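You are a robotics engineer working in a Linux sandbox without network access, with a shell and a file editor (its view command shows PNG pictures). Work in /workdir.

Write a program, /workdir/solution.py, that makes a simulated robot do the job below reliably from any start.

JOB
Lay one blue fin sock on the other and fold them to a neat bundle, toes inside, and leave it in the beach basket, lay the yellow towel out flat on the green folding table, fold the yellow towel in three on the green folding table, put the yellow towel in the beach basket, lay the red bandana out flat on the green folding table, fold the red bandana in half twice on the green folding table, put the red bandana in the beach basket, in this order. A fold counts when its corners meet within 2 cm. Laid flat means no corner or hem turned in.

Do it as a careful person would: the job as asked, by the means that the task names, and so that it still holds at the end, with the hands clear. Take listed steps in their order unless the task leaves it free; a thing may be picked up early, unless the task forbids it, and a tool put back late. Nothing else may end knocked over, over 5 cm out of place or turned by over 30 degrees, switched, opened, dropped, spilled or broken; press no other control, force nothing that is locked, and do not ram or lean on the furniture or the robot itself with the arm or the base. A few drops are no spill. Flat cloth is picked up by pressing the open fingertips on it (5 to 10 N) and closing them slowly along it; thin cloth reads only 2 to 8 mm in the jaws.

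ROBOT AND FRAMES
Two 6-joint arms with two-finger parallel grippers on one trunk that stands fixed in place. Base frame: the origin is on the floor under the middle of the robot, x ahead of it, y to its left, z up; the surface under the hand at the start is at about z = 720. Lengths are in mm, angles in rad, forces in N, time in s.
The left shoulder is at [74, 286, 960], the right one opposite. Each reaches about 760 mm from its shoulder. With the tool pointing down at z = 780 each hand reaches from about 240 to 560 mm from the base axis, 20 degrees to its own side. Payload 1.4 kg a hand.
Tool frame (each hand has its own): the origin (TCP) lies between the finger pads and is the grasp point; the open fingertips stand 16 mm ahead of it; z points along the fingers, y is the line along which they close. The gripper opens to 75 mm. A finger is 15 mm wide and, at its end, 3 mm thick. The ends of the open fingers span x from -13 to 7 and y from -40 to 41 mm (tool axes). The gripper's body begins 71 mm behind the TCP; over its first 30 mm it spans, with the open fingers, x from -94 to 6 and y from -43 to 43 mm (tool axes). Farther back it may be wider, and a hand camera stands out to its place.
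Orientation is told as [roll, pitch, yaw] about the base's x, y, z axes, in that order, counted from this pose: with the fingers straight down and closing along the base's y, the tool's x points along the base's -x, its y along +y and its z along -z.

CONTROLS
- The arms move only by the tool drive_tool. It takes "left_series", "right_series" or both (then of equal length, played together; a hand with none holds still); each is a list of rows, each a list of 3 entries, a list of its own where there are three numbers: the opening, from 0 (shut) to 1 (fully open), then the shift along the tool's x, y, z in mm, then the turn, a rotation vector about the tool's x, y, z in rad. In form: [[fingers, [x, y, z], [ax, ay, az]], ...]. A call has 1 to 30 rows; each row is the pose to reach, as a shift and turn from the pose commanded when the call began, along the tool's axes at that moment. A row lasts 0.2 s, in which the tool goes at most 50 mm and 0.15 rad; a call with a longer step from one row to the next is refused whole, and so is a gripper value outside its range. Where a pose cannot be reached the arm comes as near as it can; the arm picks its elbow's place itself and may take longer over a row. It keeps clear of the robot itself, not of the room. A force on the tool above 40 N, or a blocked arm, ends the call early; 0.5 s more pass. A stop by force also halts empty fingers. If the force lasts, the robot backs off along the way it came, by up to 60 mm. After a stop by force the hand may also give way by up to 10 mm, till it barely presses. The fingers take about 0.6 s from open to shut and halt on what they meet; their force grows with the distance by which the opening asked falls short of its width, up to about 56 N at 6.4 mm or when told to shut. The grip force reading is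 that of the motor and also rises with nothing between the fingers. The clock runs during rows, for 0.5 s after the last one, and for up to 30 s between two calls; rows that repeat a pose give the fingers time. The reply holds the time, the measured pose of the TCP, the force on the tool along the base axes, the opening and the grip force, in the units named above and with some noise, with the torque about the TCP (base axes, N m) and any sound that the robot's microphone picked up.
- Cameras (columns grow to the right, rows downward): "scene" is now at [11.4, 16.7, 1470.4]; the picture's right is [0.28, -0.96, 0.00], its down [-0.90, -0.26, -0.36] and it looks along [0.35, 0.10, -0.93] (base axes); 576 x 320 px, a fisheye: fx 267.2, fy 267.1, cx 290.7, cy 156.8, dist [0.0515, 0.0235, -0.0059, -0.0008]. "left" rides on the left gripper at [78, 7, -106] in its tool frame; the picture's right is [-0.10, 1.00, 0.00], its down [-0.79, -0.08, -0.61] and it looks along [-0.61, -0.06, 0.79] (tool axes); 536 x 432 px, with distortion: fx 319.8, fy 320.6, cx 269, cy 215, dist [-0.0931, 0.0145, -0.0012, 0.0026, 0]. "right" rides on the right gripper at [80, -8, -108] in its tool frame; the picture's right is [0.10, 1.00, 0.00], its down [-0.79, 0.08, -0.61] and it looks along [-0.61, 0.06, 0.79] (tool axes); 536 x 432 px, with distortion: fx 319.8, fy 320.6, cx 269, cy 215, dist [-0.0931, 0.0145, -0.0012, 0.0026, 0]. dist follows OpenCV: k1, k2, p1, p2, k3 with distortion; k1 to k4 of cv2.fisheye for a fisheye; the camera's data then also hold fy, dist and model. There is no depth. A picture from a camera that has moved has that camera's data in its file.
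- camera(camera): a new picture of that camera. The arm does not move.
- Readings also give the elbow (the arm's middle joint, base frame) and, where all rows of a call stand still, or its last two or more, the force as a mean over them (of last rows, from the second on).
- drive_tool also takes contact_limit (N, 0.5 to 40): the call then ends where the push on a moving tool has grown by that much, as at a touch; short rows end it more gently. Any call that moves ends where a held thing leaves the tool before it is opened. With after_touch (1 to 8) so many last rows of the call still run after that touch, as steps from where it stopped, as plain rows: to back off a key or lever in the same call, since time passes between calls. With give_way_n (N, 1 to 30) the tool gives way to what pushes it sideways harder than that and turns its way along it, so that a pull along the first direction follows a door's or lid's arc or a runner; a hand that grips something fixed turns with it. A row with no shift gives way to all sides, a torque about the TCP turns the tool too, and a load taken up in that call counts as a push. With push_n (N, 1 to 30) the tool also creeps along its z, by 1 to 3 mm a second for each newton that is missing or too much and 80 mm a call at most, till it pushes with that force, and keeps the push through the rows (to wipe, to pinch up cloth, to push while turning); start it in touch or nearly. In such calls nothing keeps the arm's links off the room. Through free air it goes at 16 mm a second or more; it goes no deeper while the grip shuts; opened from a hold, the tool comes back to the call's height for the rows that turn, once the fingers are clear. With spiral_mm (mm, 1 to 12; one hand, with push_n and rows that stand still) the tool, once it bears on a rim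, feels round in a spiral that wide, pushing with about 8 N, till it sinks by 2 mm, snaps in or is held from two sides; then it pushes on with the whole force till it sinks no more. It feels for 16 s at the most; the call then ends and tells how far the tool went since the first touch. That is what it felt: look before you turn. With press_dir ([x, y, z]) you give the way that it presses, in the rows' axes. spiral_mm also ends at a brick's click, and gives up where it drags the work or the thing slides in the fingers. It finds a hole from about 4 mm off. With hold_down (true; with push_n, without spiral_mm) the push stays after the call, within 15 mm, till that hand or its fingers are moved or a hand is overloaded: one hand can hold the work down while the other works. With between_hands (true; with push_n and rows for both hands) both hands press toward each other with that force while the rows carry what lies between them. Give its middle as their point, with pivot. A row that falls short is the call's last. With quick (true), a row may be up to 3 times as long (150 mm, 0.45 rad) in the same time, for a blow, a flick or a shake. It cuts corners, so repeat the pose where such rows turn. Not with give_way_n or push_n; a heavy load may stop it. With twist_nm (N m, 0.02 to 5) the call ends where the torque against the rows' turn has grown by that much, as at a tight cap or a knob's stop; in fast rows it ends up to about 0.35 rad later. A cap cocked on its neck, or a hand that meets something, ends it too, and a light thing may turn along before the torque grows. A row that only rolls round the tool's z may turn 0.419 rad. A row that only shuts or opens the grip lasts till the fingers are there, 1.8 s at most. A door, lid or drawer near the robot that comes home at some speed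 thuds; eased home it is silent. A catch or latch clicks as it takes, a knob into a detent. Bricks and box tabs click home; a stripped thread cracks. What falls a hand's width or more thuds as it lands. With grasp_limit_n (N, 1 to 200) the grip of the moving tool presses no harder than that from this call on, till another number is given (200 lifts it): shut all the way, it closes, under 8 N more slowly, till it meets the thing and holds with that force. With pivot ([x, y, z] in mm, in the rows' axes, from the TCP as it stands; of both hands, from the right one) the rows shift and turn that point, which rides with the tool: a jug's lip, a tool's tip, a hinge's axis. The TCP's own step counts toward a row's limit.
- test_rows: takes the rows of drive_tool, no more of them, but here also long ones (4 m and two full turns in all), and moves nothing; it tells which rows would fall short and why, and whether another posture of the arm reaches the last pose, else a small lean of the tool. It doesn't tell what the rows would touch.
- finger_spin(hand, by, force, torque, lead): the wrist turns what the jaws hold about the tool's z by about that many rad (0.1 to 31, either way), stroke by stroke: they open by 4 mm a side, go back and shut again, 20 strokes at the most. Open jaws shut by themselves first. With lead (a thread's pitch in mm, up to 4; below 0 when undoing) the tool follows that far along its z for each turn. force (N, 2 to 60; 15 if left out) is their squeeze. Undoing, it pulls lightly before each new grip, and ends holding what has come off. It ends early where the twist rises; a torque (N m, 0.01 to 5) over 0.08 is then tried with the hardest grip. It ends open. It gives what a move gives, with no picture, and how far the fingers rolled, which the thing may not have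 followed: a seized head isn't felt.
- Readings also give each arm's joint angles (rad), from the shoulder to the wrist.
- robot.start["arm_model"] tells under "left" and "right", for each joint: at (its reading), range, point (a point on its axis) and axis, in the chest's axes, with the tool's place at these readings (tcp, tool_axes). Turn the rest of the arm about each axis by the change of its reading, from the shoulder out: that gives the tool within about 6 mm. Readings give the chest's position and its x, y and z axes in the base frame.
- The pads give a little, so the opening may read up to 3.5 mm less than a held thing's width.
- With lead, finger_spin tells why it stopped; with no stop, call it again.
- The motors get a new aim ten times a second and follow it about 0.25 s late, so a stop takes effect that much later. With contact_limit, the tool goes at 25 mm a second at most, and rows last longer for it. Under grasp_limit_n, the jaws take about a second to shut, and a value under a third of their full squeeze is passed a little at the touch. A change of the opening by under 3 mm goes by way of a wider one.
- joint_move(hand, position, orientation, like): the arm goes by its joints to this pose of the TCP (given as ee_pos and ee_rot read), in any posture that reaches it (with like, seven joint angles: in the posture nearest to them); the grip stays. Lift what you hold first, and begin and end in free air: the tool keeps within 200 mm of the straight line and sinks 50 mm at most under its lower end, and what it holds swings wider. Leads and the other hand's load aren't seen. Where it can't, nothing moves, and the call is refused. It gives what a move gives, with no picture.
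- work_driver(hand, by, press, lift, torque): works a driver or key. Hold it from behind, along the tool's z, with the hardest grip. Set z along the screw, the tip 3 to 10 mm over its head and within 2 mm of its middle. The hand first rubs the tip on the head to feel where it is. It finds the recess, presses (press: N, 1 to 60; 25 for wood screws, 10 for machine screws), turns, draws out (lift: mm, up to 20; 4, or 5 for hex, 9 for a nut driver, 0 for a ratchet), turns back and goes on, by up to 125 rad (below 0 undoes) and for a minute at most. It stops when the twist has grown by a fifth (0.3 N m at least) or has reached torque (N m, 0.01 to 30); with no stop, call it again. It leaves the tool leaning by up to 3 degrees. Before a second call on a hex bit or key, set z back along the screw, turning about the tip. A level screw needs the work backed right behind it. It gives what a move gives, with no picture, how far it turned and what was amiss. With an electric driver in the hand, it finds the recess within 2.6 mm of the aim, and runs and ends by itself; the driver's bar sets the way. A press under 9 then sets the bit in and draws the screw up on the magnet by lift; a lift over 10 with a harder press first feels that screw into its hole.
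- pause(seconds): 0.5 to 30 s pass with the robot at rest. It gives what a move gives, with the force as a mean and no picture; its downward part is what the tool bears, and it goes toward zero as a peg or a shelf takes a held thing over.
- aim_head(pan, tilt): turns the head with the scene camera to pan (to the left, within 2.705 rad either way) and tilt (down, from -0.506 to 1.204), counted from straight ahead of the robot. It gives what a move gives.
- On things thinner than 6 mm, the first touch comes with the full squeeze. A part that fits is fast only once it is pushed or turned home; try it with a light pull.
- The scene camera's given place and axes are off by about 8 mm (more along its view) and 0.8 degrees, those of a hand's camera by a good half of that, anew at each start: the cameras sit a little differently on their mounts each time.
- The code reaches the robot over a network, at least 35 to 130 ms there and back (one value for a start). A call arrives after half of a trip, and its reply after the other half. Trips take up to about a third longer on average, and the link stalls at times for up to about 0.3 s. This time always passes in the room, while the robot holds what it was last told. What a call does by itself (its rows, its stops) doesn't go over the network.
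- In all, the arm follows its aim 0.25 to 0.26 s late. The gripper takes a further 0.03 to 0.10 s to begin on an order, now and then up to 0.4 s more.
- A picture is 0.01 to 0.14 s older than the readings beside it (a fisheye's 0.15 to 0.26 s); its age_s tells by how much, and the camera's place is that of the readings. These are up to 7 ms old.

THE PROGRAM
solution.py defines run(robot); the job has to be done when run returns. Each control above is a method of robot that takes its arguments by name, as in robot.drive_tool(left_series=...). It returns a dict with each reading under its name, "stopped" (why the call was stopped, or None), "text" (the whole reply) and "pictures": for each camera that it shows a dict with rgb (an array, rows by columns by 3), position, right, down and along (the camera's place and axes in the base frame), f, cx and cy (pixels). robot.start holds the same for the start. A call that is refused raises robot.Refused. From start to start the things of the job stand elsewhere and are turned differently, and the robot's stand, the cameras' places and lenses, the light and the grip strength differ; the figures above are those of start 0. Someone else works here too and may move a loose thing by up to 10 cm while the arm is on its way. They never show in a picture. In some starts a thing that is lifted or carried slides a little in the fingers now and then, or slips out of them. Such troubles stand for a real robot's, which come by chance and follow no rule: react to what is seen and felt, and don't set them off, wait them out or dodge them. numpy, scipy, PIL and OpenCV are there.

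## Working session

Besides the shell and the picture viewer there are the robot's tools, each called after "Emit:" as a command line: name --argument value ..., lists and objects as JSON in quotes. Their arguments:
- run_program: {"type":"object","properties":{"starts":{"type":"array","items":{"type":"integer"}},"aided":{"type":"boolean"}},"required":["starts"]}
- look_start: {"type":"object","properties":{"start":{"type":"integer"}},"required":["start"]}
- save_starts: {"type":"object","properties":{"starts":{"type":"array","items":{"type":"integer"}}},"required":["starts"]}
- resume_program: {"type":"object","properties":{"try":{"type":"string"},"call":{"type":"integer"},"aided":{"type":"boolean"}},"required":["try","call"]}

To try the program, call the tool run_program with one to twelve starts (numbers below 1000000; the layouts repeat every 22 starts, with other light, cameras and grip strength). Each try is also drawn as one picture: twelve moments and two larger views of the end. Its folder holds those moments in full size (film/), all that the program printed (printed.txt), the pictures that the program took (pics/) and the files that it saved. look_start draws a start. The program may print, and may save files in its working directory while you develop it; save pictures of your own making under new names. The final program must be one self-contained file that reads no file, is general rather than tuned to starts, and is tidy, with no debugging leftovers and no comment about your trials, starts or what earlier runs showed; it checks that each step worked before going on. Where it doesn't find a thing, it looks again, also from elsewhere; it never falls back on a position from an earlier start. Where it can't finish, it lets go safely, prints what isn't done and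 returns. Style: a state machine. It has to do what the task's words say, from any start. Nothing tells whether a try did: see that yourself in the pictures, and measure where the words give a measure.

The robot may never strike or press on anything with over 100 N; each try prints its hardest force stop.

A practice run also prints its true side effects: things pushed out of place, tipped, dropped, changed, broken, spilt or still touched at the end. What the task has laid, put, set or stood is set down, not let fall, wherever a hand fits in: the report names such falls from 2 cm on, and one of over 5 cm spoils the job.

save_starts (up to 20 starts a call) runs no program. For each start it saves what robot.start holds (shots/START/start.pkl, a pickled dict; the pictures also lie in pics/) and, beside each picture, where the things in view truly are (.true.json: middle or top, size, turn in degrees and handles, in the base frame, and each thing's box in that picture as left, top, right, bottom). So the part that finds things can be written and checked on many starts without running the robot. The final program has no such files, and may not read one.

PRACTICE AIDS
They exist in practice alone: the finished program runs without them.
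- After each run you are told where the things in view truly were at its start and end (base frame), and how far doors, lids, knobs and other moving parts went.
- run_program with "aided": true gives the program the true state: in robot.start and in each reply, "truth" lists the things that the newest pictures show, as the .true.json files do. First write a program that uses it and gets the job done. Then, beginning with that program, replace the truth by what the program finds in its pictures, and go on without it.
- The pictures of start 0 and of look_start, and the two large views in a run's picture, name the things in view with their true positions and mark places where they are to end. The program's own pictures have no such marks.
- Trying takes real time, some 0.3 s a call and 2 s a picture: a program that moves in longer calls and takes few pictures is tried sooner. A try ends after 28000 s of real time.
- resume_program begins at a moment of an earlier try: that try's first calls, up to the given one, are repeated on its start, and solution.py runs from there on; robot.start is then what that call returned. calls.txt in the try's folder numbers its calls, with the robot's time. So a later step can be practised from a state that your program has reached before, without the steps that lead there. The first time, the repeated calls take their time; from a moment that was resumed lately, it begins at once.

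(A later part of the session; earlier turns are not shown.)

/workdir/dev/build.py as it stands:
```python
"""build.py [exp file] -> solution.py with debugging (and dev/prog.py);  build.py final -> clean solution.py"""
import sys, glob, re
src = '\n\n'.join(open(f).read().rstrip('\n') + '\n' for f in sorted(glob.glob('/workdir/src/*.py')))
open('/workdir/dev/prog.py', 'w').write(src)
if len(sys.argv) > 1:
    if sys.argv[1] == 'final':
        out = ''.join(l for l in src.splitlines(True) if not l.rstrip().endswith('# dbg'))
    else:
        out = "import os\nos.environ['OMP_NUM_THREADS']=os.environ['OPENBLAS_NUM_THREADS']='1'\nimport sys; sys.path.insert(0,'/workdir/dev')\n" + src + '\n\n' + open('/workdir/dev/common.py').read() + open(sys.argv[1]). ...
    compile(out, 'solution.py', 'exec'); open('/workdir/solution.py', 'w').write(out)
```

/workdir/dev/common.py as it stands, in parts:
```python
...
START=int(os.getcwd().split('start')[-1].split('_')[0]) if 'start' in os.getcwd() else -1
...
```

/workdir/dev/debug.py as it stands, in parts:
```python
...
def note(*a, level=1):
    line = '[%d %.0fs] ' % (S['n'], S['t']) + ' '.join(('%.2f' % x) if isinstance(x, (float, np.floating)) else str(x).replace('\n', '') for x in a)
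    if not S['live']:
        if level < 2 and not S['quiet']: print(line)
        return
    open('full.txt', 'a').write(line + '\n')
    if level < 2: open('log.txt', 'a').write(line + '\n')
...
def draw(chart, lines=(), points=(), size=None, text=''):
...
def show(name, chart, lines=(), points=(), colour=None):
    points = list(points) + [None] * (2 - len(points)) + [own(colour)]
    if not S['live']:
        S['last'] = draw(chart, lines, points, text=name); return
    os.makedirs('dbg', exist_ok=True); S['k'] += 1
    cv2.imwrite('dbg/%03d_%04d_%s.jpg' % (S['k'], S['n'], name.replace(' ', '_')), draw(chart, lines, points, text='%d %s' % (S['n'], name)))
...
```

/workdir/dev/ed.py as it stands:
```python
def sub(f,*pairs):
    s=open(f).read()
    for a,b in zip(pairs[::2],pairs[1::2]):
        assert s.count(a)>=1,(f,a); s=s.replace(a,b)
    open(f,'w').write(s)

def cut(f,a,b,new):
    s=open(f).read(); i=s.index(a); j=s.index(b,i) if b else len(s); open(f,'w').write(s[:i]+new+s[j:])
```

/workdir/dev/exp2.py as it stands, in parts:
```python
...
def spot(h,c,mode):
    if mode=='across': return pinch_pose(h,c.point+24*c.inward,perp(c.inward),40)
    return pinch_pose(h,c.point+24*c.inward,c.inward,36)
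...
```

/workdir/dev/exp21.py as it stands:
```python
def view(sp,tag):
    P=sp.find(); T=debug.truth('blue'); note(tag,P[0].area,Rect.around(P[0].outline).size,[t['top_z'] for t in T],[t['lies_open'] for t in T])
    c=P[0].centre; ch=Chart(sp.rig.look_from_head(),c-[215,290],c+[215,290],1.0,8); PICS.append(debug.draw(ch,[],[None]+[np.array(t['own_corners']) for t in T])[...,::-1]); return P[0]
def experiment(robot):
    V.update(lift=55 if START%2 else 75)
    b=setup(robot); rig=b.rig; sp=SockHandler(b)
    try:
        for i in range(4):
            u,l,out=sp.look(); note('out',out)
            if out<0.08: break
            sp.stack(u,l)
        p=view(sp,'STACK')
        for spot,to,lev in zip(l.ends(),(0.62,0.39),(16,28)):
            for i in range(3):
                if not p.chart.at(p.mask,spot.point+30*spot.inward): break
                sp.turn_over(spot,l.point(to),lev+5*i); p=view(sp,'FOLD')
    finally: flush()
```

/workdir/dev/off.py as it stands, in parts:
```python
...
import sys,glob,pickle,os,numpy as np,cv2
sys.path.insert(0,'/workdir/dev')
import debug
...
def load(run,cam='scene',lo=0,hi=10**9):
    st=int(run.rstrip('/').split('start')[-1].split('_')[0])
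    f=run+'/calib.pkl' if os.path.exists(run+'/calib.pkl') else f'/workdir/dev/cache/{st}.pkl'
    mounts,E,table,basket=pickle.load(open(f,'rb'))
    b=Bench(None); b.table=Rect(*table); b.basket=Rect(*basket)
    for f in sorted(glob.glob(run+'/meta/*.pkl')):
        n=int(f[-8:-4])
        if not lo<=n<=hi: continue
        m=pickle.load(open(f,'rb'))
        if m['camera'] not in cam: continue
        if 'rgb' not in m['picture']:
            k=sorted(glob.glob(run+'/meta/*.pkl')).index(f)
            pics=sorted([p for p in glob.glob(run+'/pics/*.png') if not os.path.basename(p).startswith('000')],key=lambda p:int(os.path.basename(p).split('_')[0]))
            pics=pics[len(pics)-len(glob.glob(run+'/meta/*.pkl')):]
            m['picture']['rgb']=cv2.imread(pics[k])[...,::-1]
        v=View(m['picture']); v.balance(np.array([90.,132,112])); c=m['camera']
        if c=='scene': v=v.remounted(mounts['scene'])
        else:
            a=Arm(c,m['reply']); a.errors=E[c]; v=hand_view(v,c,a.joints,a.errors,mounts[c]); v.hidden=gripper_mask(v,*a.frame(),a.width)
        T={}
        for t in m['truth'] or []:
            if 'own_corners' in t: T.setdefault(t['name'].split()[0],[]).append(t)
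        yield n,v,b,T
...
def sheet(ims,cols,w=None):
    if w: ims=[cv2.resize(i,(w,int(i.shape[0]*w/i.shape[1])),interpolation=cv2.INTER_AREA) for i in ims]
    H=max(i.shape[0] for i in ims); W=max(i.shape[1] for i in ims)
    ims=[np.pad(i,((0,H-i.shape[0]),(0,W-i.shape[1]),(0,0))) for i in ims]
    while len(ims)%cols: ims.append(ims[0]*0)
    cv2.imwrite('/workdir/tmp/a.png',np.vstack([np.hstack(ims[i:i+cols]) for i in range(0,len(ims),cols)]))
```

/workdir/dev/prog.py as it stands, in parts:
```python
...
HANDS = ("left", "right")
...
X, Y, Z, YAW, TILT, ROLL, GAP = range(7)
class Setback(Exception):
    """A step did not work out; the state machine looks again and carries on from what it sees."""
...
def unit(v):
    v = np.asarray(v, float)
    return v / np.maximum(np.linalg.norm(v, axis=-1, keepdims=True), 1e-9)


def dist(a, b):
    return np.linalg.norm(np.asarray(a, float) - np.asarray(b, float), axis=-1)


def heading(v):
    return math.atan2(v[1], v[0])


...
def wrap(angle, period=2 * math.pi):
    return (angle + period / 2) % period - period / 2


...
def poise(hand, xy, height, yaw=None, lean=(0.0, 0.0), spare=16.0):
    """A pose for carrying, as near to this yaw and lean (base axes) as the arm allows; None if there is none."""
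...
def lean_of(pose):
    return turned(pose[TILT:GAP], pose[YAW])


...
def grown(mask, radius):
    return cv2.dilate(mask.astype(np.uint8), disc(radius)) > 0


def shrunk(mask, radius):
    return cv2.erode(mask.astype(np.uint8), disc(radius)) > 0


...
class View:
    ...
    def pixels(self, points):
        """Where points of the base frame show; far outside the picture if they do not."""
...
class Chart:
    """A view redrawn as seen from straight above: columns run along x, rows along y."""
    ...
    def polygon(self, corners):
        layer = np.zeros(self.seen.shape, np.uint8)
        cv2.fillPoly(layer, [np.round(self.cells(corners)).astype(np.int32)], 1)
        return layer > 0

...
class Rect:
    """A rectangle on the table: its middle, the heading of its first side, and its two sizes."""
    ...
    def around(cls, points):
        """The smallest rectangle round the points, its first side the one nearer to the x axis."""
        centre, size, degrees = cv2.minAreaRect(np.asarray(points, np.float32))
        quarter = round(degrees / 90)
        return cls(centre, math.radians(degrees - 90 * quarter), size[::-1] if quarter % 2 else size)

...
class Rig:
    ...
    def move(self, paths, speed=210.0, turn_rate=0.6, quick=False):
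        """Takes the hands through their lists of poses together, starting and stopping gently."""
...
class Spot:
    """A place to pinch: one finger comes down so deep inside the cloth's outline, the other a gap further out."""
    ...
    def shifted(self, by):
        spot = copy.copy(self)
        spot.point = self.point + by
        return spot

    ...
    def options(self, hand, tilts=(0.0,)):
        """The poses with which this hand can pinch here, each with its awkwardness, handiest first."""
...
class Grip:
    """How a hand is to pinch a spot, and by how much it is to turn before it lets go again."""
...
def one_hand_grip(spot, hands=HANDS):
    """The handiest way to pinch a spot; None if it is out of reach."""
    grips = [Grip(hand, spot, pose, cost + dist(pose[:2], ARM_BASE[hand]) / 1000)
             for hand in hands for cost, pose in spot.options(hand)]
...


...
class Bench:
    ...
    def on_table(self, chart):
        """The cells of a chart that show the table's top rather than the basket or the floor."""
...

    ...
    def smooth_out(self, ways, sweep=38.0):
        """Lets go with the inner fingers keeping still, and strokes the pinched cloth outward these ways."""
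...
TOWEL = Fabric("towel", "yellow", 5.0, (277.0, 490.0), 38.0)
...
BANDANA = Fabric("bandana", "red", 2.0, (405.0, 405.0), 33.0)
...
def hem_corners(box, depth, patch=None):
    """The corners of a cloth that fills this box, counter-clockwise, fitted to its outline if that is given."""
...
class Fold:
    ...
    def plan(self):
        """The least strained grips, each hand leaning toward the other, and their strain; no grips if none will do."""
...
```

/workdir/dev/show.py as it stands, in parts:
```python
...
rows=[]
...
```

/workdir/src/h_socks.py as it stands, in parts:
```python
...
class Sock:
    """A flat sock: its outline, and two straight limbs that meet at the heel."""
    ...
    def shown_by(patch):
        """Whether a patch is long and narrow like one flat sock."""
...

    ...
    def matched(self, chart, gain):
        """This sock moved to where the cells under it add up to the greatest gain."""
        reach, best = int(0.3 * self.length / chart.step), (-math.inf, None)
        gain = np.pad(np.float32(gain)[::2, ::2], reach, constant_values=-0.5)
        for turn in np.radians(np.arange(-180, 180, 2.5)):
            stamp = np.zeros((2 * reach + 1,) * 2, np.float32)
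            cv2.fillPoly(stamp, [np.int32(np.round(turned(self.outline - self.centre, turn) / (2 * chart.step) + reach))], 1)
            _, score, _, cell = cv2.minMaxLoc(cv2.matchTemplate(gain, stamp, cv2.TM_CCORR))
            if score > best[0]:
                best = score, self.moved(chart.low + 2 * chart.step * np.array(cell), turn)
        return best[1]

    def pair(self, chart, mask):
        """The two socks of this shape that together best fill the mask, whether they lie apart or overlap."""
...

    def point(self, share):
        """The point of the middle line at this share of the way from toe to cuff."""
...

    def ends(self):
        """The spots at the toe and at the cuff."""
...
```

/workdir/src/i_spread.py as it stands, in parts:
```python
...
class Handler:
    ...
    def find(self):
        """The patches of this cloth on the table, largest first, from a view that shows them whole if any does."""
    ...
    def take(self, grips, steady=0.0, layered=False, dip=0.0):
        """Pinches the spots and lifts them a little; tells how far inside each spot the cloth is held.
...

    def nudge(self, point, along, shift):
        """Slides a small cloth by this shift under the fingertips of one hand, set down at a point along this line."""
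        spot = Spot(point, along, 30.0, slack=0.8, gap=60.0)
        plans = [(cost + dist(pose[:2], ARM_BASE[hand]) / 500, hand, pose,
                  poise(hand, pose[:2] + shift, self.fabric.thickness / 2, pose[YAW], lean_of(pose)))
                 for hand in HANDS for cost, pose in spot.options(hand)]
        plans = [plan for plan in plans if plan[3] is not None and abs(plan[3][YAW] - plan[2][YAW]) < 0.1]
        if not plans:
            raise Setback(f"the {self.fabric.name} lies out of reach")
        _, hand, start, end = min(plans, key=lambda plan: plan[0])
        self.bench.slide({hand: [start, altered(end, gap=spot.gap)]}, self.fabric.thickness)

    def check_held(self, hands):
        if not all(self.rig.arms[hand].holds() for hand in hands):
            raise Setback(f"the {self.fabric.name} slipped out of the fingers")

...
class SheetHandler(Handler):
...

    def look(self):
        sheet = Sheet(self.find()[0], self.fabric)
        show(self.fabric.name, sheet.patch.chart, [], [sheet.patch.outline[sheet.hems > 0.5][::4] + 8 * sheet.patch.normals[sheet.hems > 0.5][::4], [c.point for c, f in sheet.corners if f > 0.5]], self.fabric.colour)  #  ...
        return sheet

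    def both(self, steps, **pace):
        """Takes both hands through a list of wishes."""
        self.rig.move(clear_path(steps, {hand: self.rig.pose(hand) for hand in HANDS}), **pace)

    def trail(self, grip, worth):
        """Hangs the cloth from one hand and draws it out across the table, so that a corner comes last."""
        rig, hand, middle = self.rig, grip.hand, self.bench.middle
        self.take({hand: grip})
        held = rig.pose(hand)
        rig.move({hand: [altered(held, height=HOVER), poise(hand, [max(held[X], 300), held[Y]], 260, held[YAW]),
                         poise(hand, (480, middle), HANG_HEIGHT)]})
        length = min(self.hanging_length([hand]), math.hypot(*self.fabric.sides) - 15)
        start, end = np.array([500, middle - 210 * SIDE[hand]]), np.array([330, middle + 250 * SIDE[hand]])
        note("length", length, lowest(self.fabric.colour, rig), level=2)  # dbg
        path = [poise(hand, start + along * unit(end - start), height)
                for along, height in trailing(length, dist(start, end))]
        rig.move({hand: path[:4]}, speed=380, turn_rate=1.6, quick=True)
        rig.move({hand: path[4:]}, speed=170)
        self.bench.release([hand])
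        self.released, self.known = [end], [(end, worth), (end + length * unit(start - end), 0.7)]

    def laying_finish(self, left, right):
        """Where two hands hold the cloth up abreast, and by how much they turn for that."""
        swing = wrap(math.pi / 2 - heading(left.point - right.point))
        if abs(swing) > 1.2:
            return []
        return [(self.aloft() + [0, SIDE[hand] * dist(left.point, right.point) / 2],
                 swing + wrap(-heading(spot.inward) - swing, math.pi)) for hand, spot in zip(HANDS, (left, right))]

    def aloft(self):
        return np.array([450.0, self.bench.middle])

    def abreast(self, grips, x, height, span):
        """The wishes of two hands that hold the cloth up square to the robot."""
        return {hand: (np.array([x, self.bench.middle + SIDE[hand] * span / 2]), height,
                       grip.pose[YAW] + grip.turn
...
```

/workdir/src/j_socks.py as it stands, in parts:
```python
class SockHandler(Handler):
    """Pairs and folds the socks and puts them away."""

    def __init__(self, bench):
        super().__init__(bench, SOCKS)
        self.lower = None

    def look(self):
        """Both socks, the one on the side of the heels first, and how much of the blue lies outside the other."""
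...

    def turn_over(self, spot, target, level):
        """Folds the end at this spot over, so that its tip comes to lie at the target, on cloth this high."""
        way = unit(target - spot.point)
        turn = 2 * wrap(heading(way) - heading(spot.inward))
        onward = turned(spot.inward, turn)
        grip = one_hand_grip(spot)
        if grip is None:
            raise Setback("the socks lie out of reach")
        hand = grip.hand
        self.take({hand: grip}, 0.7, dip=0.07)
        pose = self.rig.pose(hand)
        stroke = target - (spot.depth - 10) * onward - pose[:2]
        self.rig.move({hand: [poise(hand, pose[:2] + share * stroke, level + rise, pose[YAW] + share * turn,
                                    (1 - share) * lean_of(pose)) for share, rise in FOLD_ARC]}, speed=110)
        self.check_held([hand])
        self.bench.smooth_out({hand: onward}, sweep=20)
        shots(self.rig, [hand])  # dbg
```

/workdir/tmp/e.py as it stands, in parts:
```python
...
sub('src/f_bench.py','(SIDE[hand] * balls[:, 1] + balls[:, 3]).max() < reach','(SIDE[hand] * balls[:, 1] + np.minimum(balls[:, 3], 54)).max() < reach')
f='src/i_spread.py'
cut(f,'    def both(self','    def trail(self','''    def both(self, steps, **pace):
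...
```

View /workdir/tmp/a.png

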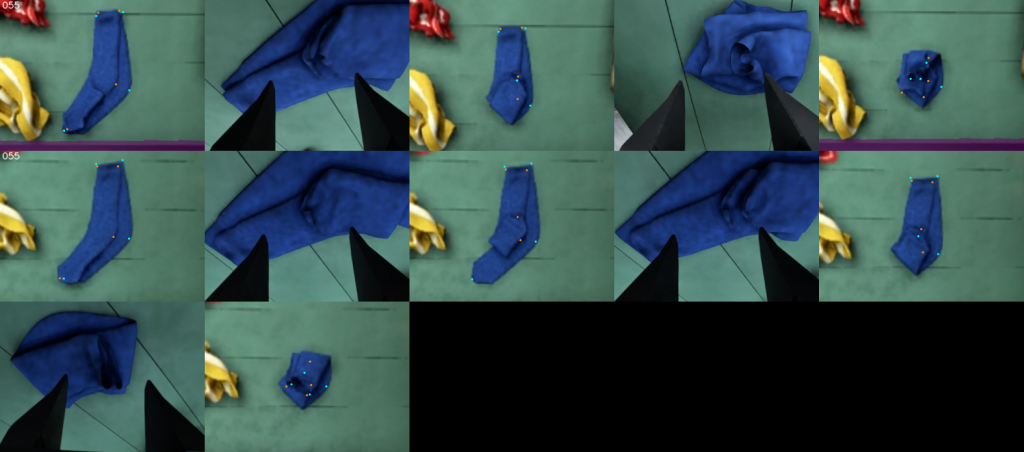

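```bash
cd /workdir && cp src/j_socks.py tmp/j_socks_twohand.py && python3 - <<'E'
import sys; sys.path.insert(0,'dev')
from ed import *
cut('src/i_spread.py','    def nudge(self','    def check_held','')
sub('src/h_socks.py','np.arange(-180, 180, 2.5)','np.arange(-60, 60.1, 2.0)')
cut('src/j_socks.py','    def look(self','    def turn_over','''    def look(self):
        """Finds the sock that is to lie below, and tells those ends of the other that do not lie on it yet."""
        patches = self.find()
        if self.lower is None:
            single = [patch for patch in patches if Sock.shown_by(patch)]
            if not single:
                raise Setback("no sock lies flat by itself")
            self.lower = Sock(max(single, key=lambda patch: patch.real.mean()))
        chart, mask = self.chart, np.any([patch.mask for patch in patches], axis=0)
        upper, self.lower = sorted(self.lower.pair(chart, mask), key=lambda sock: sock.centre @ (self.lower.foot + self.lower.leg))
        beside = shrunk(mask & ~chart.polygon(self.lower.outline), 11 / chart.step)
        cells, astray = chart.grid[grown(beside, 11 / chart.step)], {}
        for index, end in enumerate(upper.ends()):
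            close = cells[dist(cells, end.point) < 75]
            if len(close) * chart.step**2 > 1000:
                tip = close[close @ end.inward < (close @ end.inward).min() + 35].mean(0)
                inward = unit(unit(cells[dist(cells, tip) < 90].mean(0) - tip) + end.inward)
                astray[index] = Spot(tip + ((close - tip) @ inward).min() * inward, inward, end.depth, end.slack)
        show("socks", chart, [upper.outline, self.lower.outline], [[s.point for s in astray.values()], [s.point + 40 * s.inward for s in astray.values()]], "blue")  # dbg
        note("SOCKS", [round(p.area) for p in patches], dist(upper.toe, self.lower.toe), dist(upper.cuff, self.lower.cuff), list(astray))  # dbg
        return astray

    def awkwardness(self, shift):
        """How hard it is to get at both ends of the lower sock once it is shifted so."""
        spots = [spot.shifted(shift) for spot in self.lower.ends()]
        grips = [one_hand_grip(spot) if spot.point[0] > self.bench.near + 20 else None for spot in spots]
        return sum(100.0 if grip is None else grip.cost for grip in grips) + 0.5 * shift.any()

    def carry_end(self, spot, goal, height):
        """Takes a sock by the end at this spot, so high over the table, to lie as the goal does."""
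        turn, plans = wrap(heading(goal.inward) - heading(spot.inward)), []
        for hand in HANDS:
            for cost, pose in spot.options(hand):
                start, end = (place.point + spot.depth * place.inward for place in (spot, goal))
                path = [poise(hand, start + share * (end - start) + 0.35 * up**2 * (height - 15) * goal.inward, 14 + up * height,
                              pose[YAW] + share * turn, lean_of(pose)) for share, up in CARRY_ARC]
                if all(step is not None for step in path):
                    strain = max(abs(path[-1][YAW] - pose[YAW] - turn), dist(lean_of(path[-1]), 0))
                    plans.append((Grip(hand, spot, pose, cost + strain), path))
        if not plans:
            raise Setback("the socks lie out of reach")
        grip, path = min(plans, key=lambda plan: plan[0].cost)
        self.take({grip.hand: grip}, 1.0)
        self.rig.move({grip.hand: path}, speed=130)
        self.check_held([grip.hand])
        self.bench.smooth_out({grip.hand: -goal.inward}, sweep=25)

    def stack(self, astray):
        """Draws the lower sock into reach if need be, else lays the other's cuff on its cuff, else toe on toe."""
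        cuff = self.lower.ends()[1]
        shift = min((run * unit(cuff.point - self.lower.centre) for run in range(0, 240, 30)), key=self.awkwardness)
        if shift.any():
            self.carry_end(cuff, cuff.shifted(shift), 0.0)
        else:
            self.carry_end(astray[max(astray)], self.lower.ends()[max(astray)], V["lift"])

''')
sub('src/j_socks.py','class SockHandler','CARRY_ARC = ((0.0, 0.4), (0.25, 1.0), (0.8, 1.0), (1.0, 0.5), (1.0, 0.0))\n\n\nclass SockHandler')
sub('dev/exp21.py','''        for i in range(4):
            u,l,out=sp.look(); note('out',out)
            if out<0.08: break
            sp.stack(u,l)
        p=view(sp,'STACK')
''','''        for i in range(5):
            a=sp.look()
            if not a: break
            sp.stack(a); p=view(sp,'STACK')
        l=sp.lower; return
''','lift=55 if START%2 else 75','lift=50 if START in(3,5) else 120')
E
python3 dev/build.py dev/exp21.py
```

```text
(no output)
```

Emit:
run_program --starts '[0,3,4,5]' --aided true

```text
start 0: the program ran to its end; ended at 76 s after 57 calls; force stops 0; side effects: none; picture: runs/056_start0/film.png
truly, at the start (base frame, mm): beach basket top [550.0, 400.0, 724.0], turned 90.0 degrees; blue fin sock middle [570.0, -76.0, 723.0], its own corners (two of the hem, then the upper outer ends) [[721.0, -184.0, 726.0], [607.0, -1.0, 722.0], [384.0, -17.0, 723.0], [394.0, -92.0, 726.0]], the middle of its top edge [591.0, -97.0, 722.0], 100% lying open; blue fin sock middle [575.0, 100.0, 723.0], its own corners (two of the hem, then the upper outer ends) [[696.0, -41.0, 726.0], [630.0, 165.0, 722.0], [409.0, 203.0, 723.0], [401.0, 128.0, 726.0]], the middle of its top edge [591.0, 75.0, 722.0], 100% lying open; yellow towel middle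 [609.0, -442.0, 743.0], its own corners [[661.0, -484.0, 723.0], [571.0, -565.0, 723.0], [510.0, -502.0, 732.0], [709.0, -313.0, 764.0]], 27% lying open; green folding table top [450.0, -10.0, 720.0], turned 90.0 degrees; red bandana middle [309.0, -422.0, 751.0], its own corners [[268.0, -409.0, 721.0], [403.0, -319.0, 722.0], [260.0, -430.0, 799.0], [216.0, -546.0, 721.0]], 15% lying open
truly, at the end (base frame, mm): beach basket top [550.0, 400.0, 724.0], turned 90.0 degrees; blue fin sock middle [387.0, -70.0, 723.0], its own corners (two of the hem, then the upper outer ends) [[542.0, -173.0, 724.0], [421.0, 5.0, 721.0], [204.0, -19.0, 724.0], [213.0, -69.0, 722.0]], the middle of its top edge [408.0, -92.0, 722.0], 100% lying open; blue fin sock middle [405.0, -64.0, 728.0], its own corners (two of the hem, then the upper outer ends) [[527.0, -147.0, 734.0], [446.0, 8.0, 721.0], [228.0, -16.0, 733.0], [246.0, -68.0, 731.0]], the middle of its top edge [425.0, -87.0, 726.0], 95% lying open; yellow towel middle [609.0, -442.0, 743.0], its own corners [[661.0, -484.0, 723.0], [571.0, -565.0, 723.0], [510.0, -502.0, 732.0], [709.0, -313.0, 764.0]], 27% lying open; green folding table top [450.0, -10.0, 720.0], turned 90.0 degrees; red bandana middle [309.0, -422.0, 751.0], its own corners [[268.0, -409.0, 721.0], [403.0, -319.0, 722.0], [260.0, -430.0, 799.0], [216.0, -546.0, 721.0]], 15% lying open; middle sliding door middle [81.0, 688.0, 1032.0], slid to 950.0 (shut 0.0, open 950.0); beach basket middle [550.0, 400.0, 740.0], turned 90.0 degrees; inner sliding door middle [86.0, 728.0, 1032.0], slid to 1900.0 (shut 0.0, open 1900.0)
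truly, parts that move: middle sliding door slides from 0 (shut) to 950 (open) mm: 950 at the start, 950 to 950 on the way, 950 at the end; inner sliding door slides from 0 (shut) to 1900 (open) mm: 1900 at the start, 1900 to 1900 on the way, 1900 at the end

start 3: the program ran to its end; ended at 48 s after 40 calls; force stops 0; side effects: none; picture: runs/056_start3/film.png
truly, at the start (base frame, mm): beach basket top [400.0, -750.0, 724.0], turned -90.0 degrees; blue fin sock middle [380.0, -274.0, 723.0], its own corners (two of the hem, then the upper outer ends) [[229.0, -166.0, 726.0], [343.0, -349.0, 722.0], [566.0, -333.0, 723.0], [556.0, -258.0, 726.0]], the middle of its top edge [359.0, -253.0, 722.0], 100% lying open; blue fin sock middle [375.0, -450.0, 723.0], its own corners (two of the hem, then the upper outer ends) [[254.0, -309.0, 726.0], [320.0, -515.0, 722.0], [541.0, -553.0, 723.0], [549.0, -478.0, 726.0]], the middle of its top edge [359.0, -425.0, 722.0], 100% lying open; yellow towel middle [385.0, 47.0, 743.0], its own corners [[337.0, 82.0, 723.0], [421.0, 166.0, 724.0], [466.0, 114.0, 732.0], [256.0, -19.0, 723.0]], 25% lying open; green folding table top [500.0, -340.0, 720.0], turned -90.0 degrees; red bandana middle [653.0, 96.0, 750.0], its own corners [[682.0, 99.0, 721.0], [614.0, -46.0, 726.0], [714.0, 96.0, 721.0], [679.0, 241.0, 721.0]], 14% lying open
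truly, at the end (base frame, mm): beach basket top [400.0, -750.0, 724.0], turned -90.0 degrees; blue fin sock middle [381.0, -270.0, 723.0], its own corners (two of the hem, then the upper outer ends) [[228.0, -166.0, 725.0], [370.0, -285.0, 735.0], [563.0, -335.0, 722.0], [556.0, -260.0, 725.0]], the middle of its top edge [358.0, -250.0, 721.0], 93% lying open; blue fin sock middle [385.0, -299.0, 730.0], its own corners (two of the hem, then the upper outer ends) [[257.0, -203.0, 729.0], [349.0, -373.0, 721.0], [561.0, -337.0, 724.0], [536.0, -288.0, 731.0]], the middle of its top edge [363.0, -283.0, 739.0], 97% lying open; yellow towel middle [385.0, 47.0, 743.0], its own corners [[337.0, 82.0, 723.0], [421.0, 166.0, 724.0], [466.0, 114.0, 732.0], [256.0, -19.0, 723.0]], 25% lying open; green folding table top [500.0, -340.0, 720.0], turned -90.0 degrees; red bandana middle [653.0, 96.0, 750.0], its own corners [[682.0, 99.0, 721.0], [614.0, -46.0, 726.0], [714.0, 96.0, 721.0], [679.0, 241.0, 721.0]], 14% lying open; beach basket middle [400.0, -750.0, 740.0], turned -90.0 degrees

start 4: the program ran to its end; ended at 44 s after 30 calls; force stops 0; side effects: fin sock is still touched; picture: runs/056_start4/film.png
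truly, at the start (base frame, mm): beach basket top [562.0, -427.0, 724.0], turned -94.0 degrees; blue fin sock middle [380.0, 26.0, 723.0], its own corners (two of the hem, then the upper outer ends) [[229.0, 134.0, 726.0], [343.0, -50.0, 722.0], [566.0, -33.0, 723.0], [556.0, 42.0, 726.0]], the middle of its top edge [359.0, 47.0, 722.0], 100% lying open; blue fin sock middle [375.0, -151.0, 723.0], its own corners (two of the hem, then the upper outer ends) [[254.0, -9.0, 726.0], [320.0, -215.0, 722.0], [541.0, -253.0, 723.0], [549.0, -178.0, 726.0]], the middle of its top edge [359.0, -125.0, 722.0], 100% lying open; yellow towel middle [327.0, 296.0, 741.0], its own corners [[275.0, 336.0, 723.0], [360.0, 420.0, 724.0], [409.0, 360.0, 731.0], [205.0, 237.0, 723.0]], 26% lying open; green folding table top [500.0, -40.0, 720.0], turned -90.0 degrees; red bandana middle [604.0, 299.0, 749.0], its own corners [[623.0, 312.0, 721.0], [528.0, 172.0, 731.0], [669.0, 329.0, 733.0], [685.0, 436.0, 721.0]], 15% lying open
truly, at the end (base frame, mm): beach basket top [562.0, -427.0, 724.0], turned -94.0 degrees; blue fin sock middle [380.0, 26.0, 722.0], its own corners (two of the hem, then the upper outer ends) [[229.0, 135.0, 725.0], [343.0, -49.0, 721.0], [565.0, -33.0, 722.0], [554.0, 42.0, 725.0]], the middle of its top edge [358.0, 47.0, 721.0], 100% lying open; blue fin sock middle [384.0, 22.0, 729.0], its own corners (two of the hem, then the upper outer ends) [[275.0, 102.0, 738.0], [343.0, -52.0, 723.0], [556.0, -26.0, 726.0], [541.0, 27.0, 728.0]], the middle of its top edge [363.0, 44.0, 726.0], 94% lying open; yellow towel middle [327.0, 296.0, 741.0], its own corners [[275.0, 336.0, 723.0], [360.0, 420.0, 724.0], [409.0, 360.0, 731.0], [205.0, 237.0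, 723.0]], 26% lying open; green folding table top [500.0, -40.0, 720.0], turned -90.0 degrees; red bandana middle [604.0, 299.0, 749.0], its own corners [[623.0, 312.0, 721.0], [528.0, 172.0, 731.0], [669.0, 329.0, 733.0], [685.0, 436.0, 721.0]], 15% lying open

start 5: the program ran to its end; ended at 102 s after 88 calls; force stops 0; side effects: none; picture: runs/056_start5/film.png
truly, at the start (base frame, mm): blue fin sock middle [330.0, -224.0, 723.0], its own corners (two of the hem, then the upper outer ends) [[179.0, -116.0, 726.0], [293.0, -300.0, 722.0], [516.0, -283.0, 723.0], [506.0, -208.0, 726.0]], the middle of its top edge [309.0, -203.0, 722.0], 100% lying open; blue fin sock middle [325.0, -401.0, 723.0], its own corners (two of the hem, then the upper outer ends) [[204.0, -259.0, 726.0], [270.0, -465.0, 722.0], [491.0, -503.0, 723.0], [499.0, -428.0, 726.0]], the middle of its top edge [309.0, -375.0, 722.0], 100% lying open; yellow towel middle [269.0, 125.0, 742.0], its own corners [[220.0, 159.0, 723.0], [296.0, 252.0, 723.0], [352.0, 192.0, 732.0], [162.0, 73.0, 723.0]], 25% lying open; green folding table top [450.0, -290.0, 720.0], turned -90.0 degrees; red bandana middle [561.0, 94.0, 748.0], its own corners [[572.0, 105.0, 721.0], [553.0, -50.0, 726.0], [614.0, 114.0, 723.0], [530.0, 235.0, 721.0]], 14% lying open
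truly, at the end (base frame, mm): beach basket top [350.0, -700.0, 724.0], turned -90.0 degrees; blue fin sock middle [386.0, -226.0, 723.0], its own corners (two of the hem, then the upper outer ends) [[227.0, -129.0, 725.0], [354.0, -304.0, 721.0], [570.0, -266.0, 722.0], [559.0, -217.0, 722.0]], the middle of its top edge [363.0, -207.0, 722.0], 100% lying open; blue fin sock middle [390.0, -243.0, 728.0], its own corners (two of the hem, then the upper outer ends) [[253.0, -151.0, 730.0], [357.0, -321.0, 725.0], [555.0, -280.0, 722.0], [536.0, -227.0, 734.0]], the middle of its top edge [370.0, -224.0, 725.0], 99% lying open; yellow towel middle [269.0, 125.0, 742.0], its own corners [[220.0, 159.0, 723.0], [296.0, 252.0, 723.0], [352.0, 192.0, 732.0], [162.0, 73.0, 723.0]], 25% lying open; green folding table top [450.0, -290.0, 720.0], turned -90.0 degrees; red bandana middle [561.0, 94.0, 748.0], its own corners [[572.0, 105.0, 721.0], [553.0, -50.0, 726.0], [614.0, 114.0, 723.0], [530.0, 235.0, 721.0]], 14% lying open; beach basket middle [350.0, -700.0, 740.0], turned -90.0 degrees
```

```bash
cd /workdir && W=200 python3 dev/show.py 4 0.8 | grep -v STACK
```

```text
056_start0 
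[6 6s] SOCKS [30776 30580] 144.03 219.82 [0 1]
[12 16s] PINCH sock 0.00 0.04 [[405 -53] 0.0 0.0 3.7 3.7 #2:30]
[23 29s] SOCKS [30628 29376] 197.47 271.01 [0 1]
[29 38s] PINCH sock 0.00 0.04 [[421 165] 0.0 0.0 2.9 2.9 #1:160]
[40 53s] SOCKS [47116] 155.11 43.51 [0]
[46 63s] PINCH sock 0.00 0.04 [[563 -23] 0.26 0.5 2.4 2.5 #1:121]
[57 76s] SOCKS [33276] 5.66 5.66 []
[57 76s] real 184.94
056_start3 
[6 7s] SOCKS [31044 31012] 148.53 224.30 [0 1]
[12 16s] PINCH sock 0.00 0.04 [[529 -512] -0.26 0.2 3.9 3.9 #2:192]
[23 28s] SOCKS [54476] 188.26 21.06 [0]
[29 36s] PINCH sock 0.00 0.04 [[249 -363] -0.0 0.0 2.3 2.3 #1:75]
[40 48s] SOCKS [38268] 13.43 22.61 []
[40 48s] real 133.28
056_start4 
[6 6s] SOCKS [31224 31144] 144.56 220.01 [0 1]
[12 16s] PINCH sock 0.00 0.04 [[529 -214] 0.0 0.0 3.7 3.7 #2:193]
[23 31s] SOCKS [49824] 205.70 62.67 [0]
[29 40s] PINCH sock 0.00 0.04 [[243 -71] 0.0 0.0 3.3 3.3 #1:79]
[30 44s] | File "solution.py" line 1841 in carry_end | self.bench.smooth_out{grip.hand: -goal.inward} sweep=25 | | File "solution.py" line 1275 in smooth_out | poses = [arm.leaned_into_reachalteredarm
[30 44s] real 112.58
056_start5 
[15 16s] SOCKS [30292 28900] 152.18 221.50 [0 1]
[21 25s] PINCH sock 0.00 0.04 [[496 -247] 0.0 0.0 3.7 3.7 #3:29]
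[53 58s] SOCKS [30308 29884] 142.71 231.78 [0 1]
[59 67s] PINCH sock 0.00 0.04 [[478 -466] 0.0 0.0 4.5 4.5 #1:184]
[71 81s] SOCKS [49580] 151.20 22.39 [0]
[77 90s] PINCH sock 0.00 0.04 [[235 -295] -0.0 0.0 2.4 2.4 #1:97]
[88 102s] SOCKS [35016] 16.97 16.97 []
[88 102s] real 240.69
```

View /workdir/tmp/a.png

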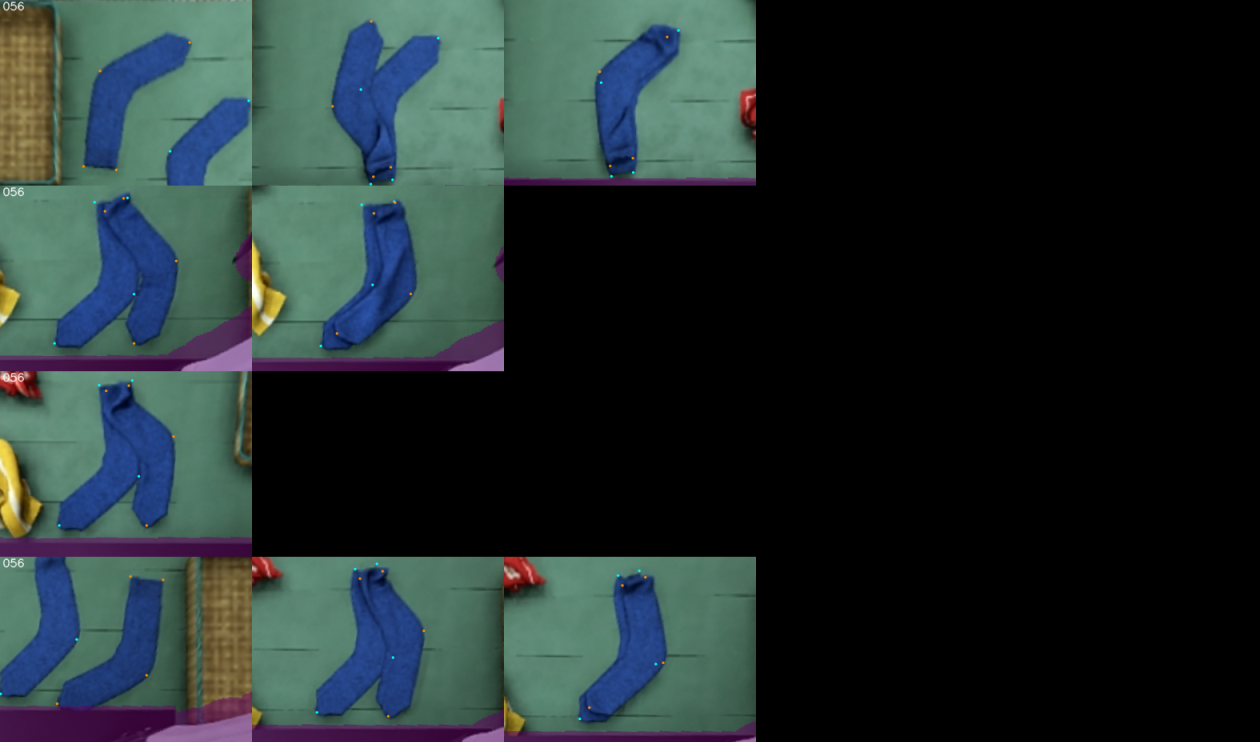

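```bash
cd /workdir && cat > tmp/t.py <<'E'
import sys,time; sys.path.insert(0,'/workdir/dev')
from off import *
rows=[]
for R in sorted(glob.glob('/workdir/runs/021_start*')):
  last={}
  for n,v,b,T in load(R,'scene'):
    for fab in (TOWEL,BANDANA):
        t=T.get(fab.colour)
        if not t or t[0]['lies_open']<0.9: continue
        C=np.array(t[0]['own_corners'])
        if fab.name in last and abs(C-last[fab.name]).max()<3: continue
        if not glob.glob(R+'/dbg/*_%04d_%s.jpg'%(n,fab.name)): continue
        last[fab.name]=C
        c=chart(v,b); p=c.patches(fab.colour,3000,b.on_table(c))[0]; B=Rect.around(p.outline); H=hem_corners(B,30,p); Q=np.array([h.point for h in H])
        nick=[((p.outline-h.point)@h.inward).min() for h in H]
        d=-np.array([cv2.pointPolygonTest(np.float32(p.outline),tuple(map(float,q)),True) for i in range(4) for q in np.linspace(Q[i-1],Q[i],20)[2:-2]])
        rows.append((fab.name,t[0]['lies_open'],R.split('start')[-1],n,t[0]['top_z'],round(p.area/1000),np.sort(dist(Q,np.roll(Q,1,0))).round().astype(int),round(max(nick)),round(d.max()),round(dist(Q[:,None],C[None,:,:2]).min(1).max()),debug.draw(Chart(v,p.centre-290,p.centre+290,1.5),[Q],[None,None,C])))
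rows.sort(key=lambda r:(r[0],-r[1])); rows=[r for r in rows if r[1]>=0.93]
for i,r in enumerate(rows): print(i,*r[:-1]); cv2.putText(r[-1],str(i),(5,45),0,1.6,(255,255,255),3)
sheet([r[-1] for r in rows],10,150)
E
python3 tmp/t.py
```

```text
0 bandana 1.0 2 148 733.0 177 [414 415 417 418] 8 0 16
1 bandana 1.0 4 112 731.0 178 [413 415 416 418] 8 -1 17
2 bandana 0.99 4 293 733.0 176 [411 413 416 416] 27 -2 50
3 bandana 0.99 4 328 734.0 177 [414 416 416 417] 18 0 41
4 bandana 0.98 14 217 738.0 174 [404 412 414 417] 11 0 18
5 bandana 0.98 2 304 734.0 174 [405 409 416 417] 17 -1 16
6 bandana 0.98 2 326 735.0 171 [403 408 410 412] 12 3 14
7 bandana 0.98 4 372 737.0 176 [400 415 416 418] 13 5 45
8 bandana 0.98 4 407 736.0 173 [398 414 415 415] 16 0 30
9 bandana 0.98 6 215 740.0 173 [404 406 413 415] 14 1 21
10 bandana 0.98 8 251 736.0 175 [410 414 416 418] 21 1 52
11 bandana 0.98 8 289 740.0 174 [404 413 416 418] 21 1 22
12 bandana 0.97 14 262 737.0 171 [402 406 410 414] 12 1 14
13 bandana 0.97 2 336 732.0 176 [410 412 415 418] 14 0 16
14 bandana 0.97 2 384 736.0 174 [406 411 411 415] 25 3 66
15 bandana 0.97 20 220 735.0 170 [394 404 415 415] 7 4 13
16 bandana 0.97 6 107 744.0 172 [404 408 414 414] 13 1 28
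17 bandana 0.95 8 259 739.0 170 [396 406 411 416] 20 4 50
18 bandana 0.94 8 299 746.0 156 [388 389 409 419] 31 36 43
19 bandana 0.94 8 309 741.0 168 [393 405 406 421] 17 15 28
20 bandana 0.93 4 214 744.0 165 [403 411 413 419] 36 32 73
21 bandana 0.93 4 245 741.0 164 [383 386 414 418] 14 0 34
22 towel 1.0 11 127 735.0 150 [292 294 494 498] 5 2 14
23 towel 1.0 12 105 729.0 152 [294 296 498 499] 2 1 7
24 towel 1.0 18 229 734.0 149 [293 296 493 495] 1 2 3
25 towel 0.99 1 403 739.0 150 [288 295 494 509] 2 8 11
26 towel 0.99 7 232 738.0 148 [292 294 492 494] 7 1 10
27 towel 0.98 12 278 736.0 150 [288 298 497 500] 10 3 21
28 towel 0.97 12 115 733.0 147 [282 291 494 497] 1 1 12
29 towel 0.93 1 413 751.0 140 [288 289 496 503] 28 31 45
30 towel 0.93 10 370 758.0 135 [283 294 456 481] 50 41 116
31 towel 0.93 12 288 739.0 140 [282 284 476 499] 12 16 22
```

View /workdir/tmp/a.png

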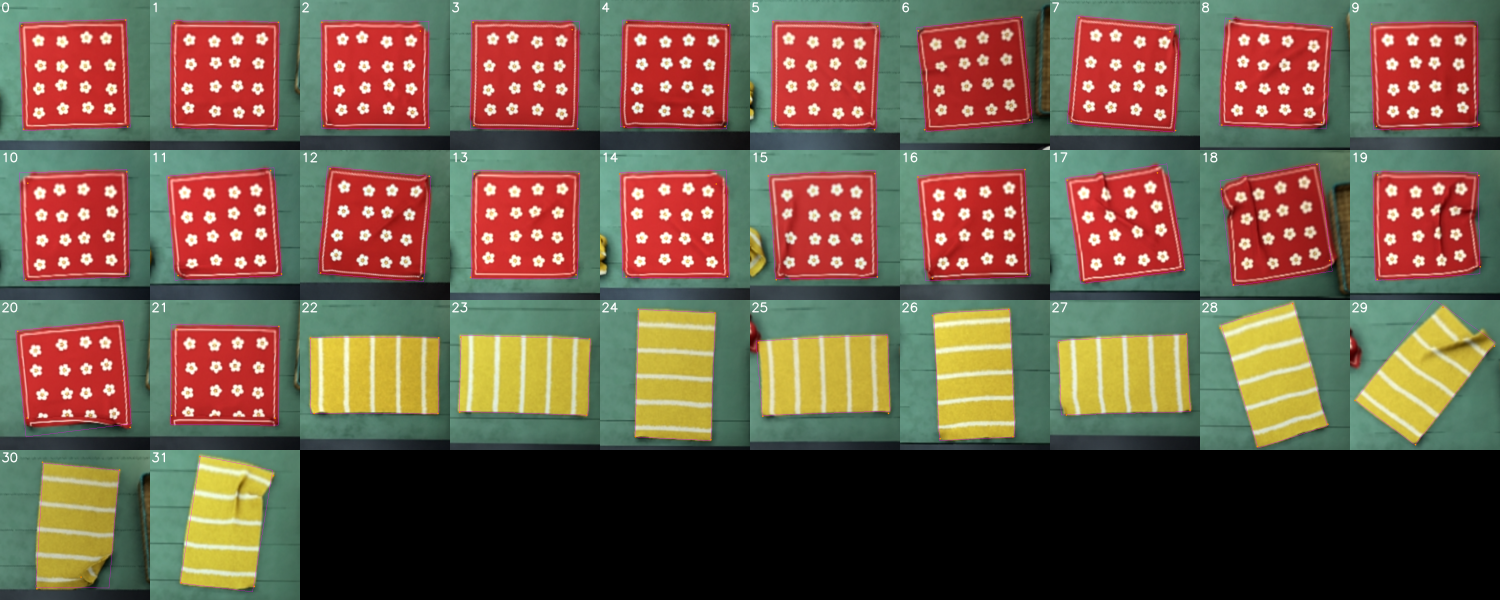

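```bash
cd /workdir && cat > tmp/t.py <<'E'
import sys,time; sys.path.insert(0,'/workdir/dev')
from off import *
ims=[]
for st,k in ((4,293),(4,328),(4,372),(4,407),(8,251),(8,289),(8,259),(2,384),(2,304),(6,107),(6,215),(2,148)):
  R=f'/workdir/runs/021_start{st}'
  for n,v,b,T in load(R,'scene',k,k):
        C=np.array(T['red'][0]['own_corners']); c=chart(v,b); p=c.patches('red',3000,b.on_table(c))[0]; H=hem_corners(Rect.around(p.outline),30,p)
        h=max(H,key=lambda h:dist(h.point,C[:,:2]).min()+((p.outline-h.point)@h.inward).min()); q=h.point+30*h.inward
        ims.append(debug.draw(Chart(v,q-60,q+60,1),[],[None,None,C],size=200,text=f'{st} {k} z{C[dist(h.point,C[:,:2]).argmin(),2]-720}'))
  best=None
  for n,v,b,T in load(R,'leftright',k-8,k+9):
        if 'red' in T and abs(np.array(T['red'][0]['own_corners'])-C).max()>25: continue
        u=v.pixels(np.r_[q,723])
        if 40<u[0]<500 and 40<u[1]<330 and (best is None or dist(v.origin,np.r_[q,720])<best[0]): best=dist(v.origin,np.r_[q,720]),v,u
  ims.append(ims[-1]*0 if best is None else cv2.resize(cv2.getRectSubPix(best[1].rgb,(int(38000/best[0]),)*2,tuple(best[2]))[...,::-1],(200,200)))
sheet(ims,8,180)
E
python3 tmp/t.py
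```

```text
(no output)
```

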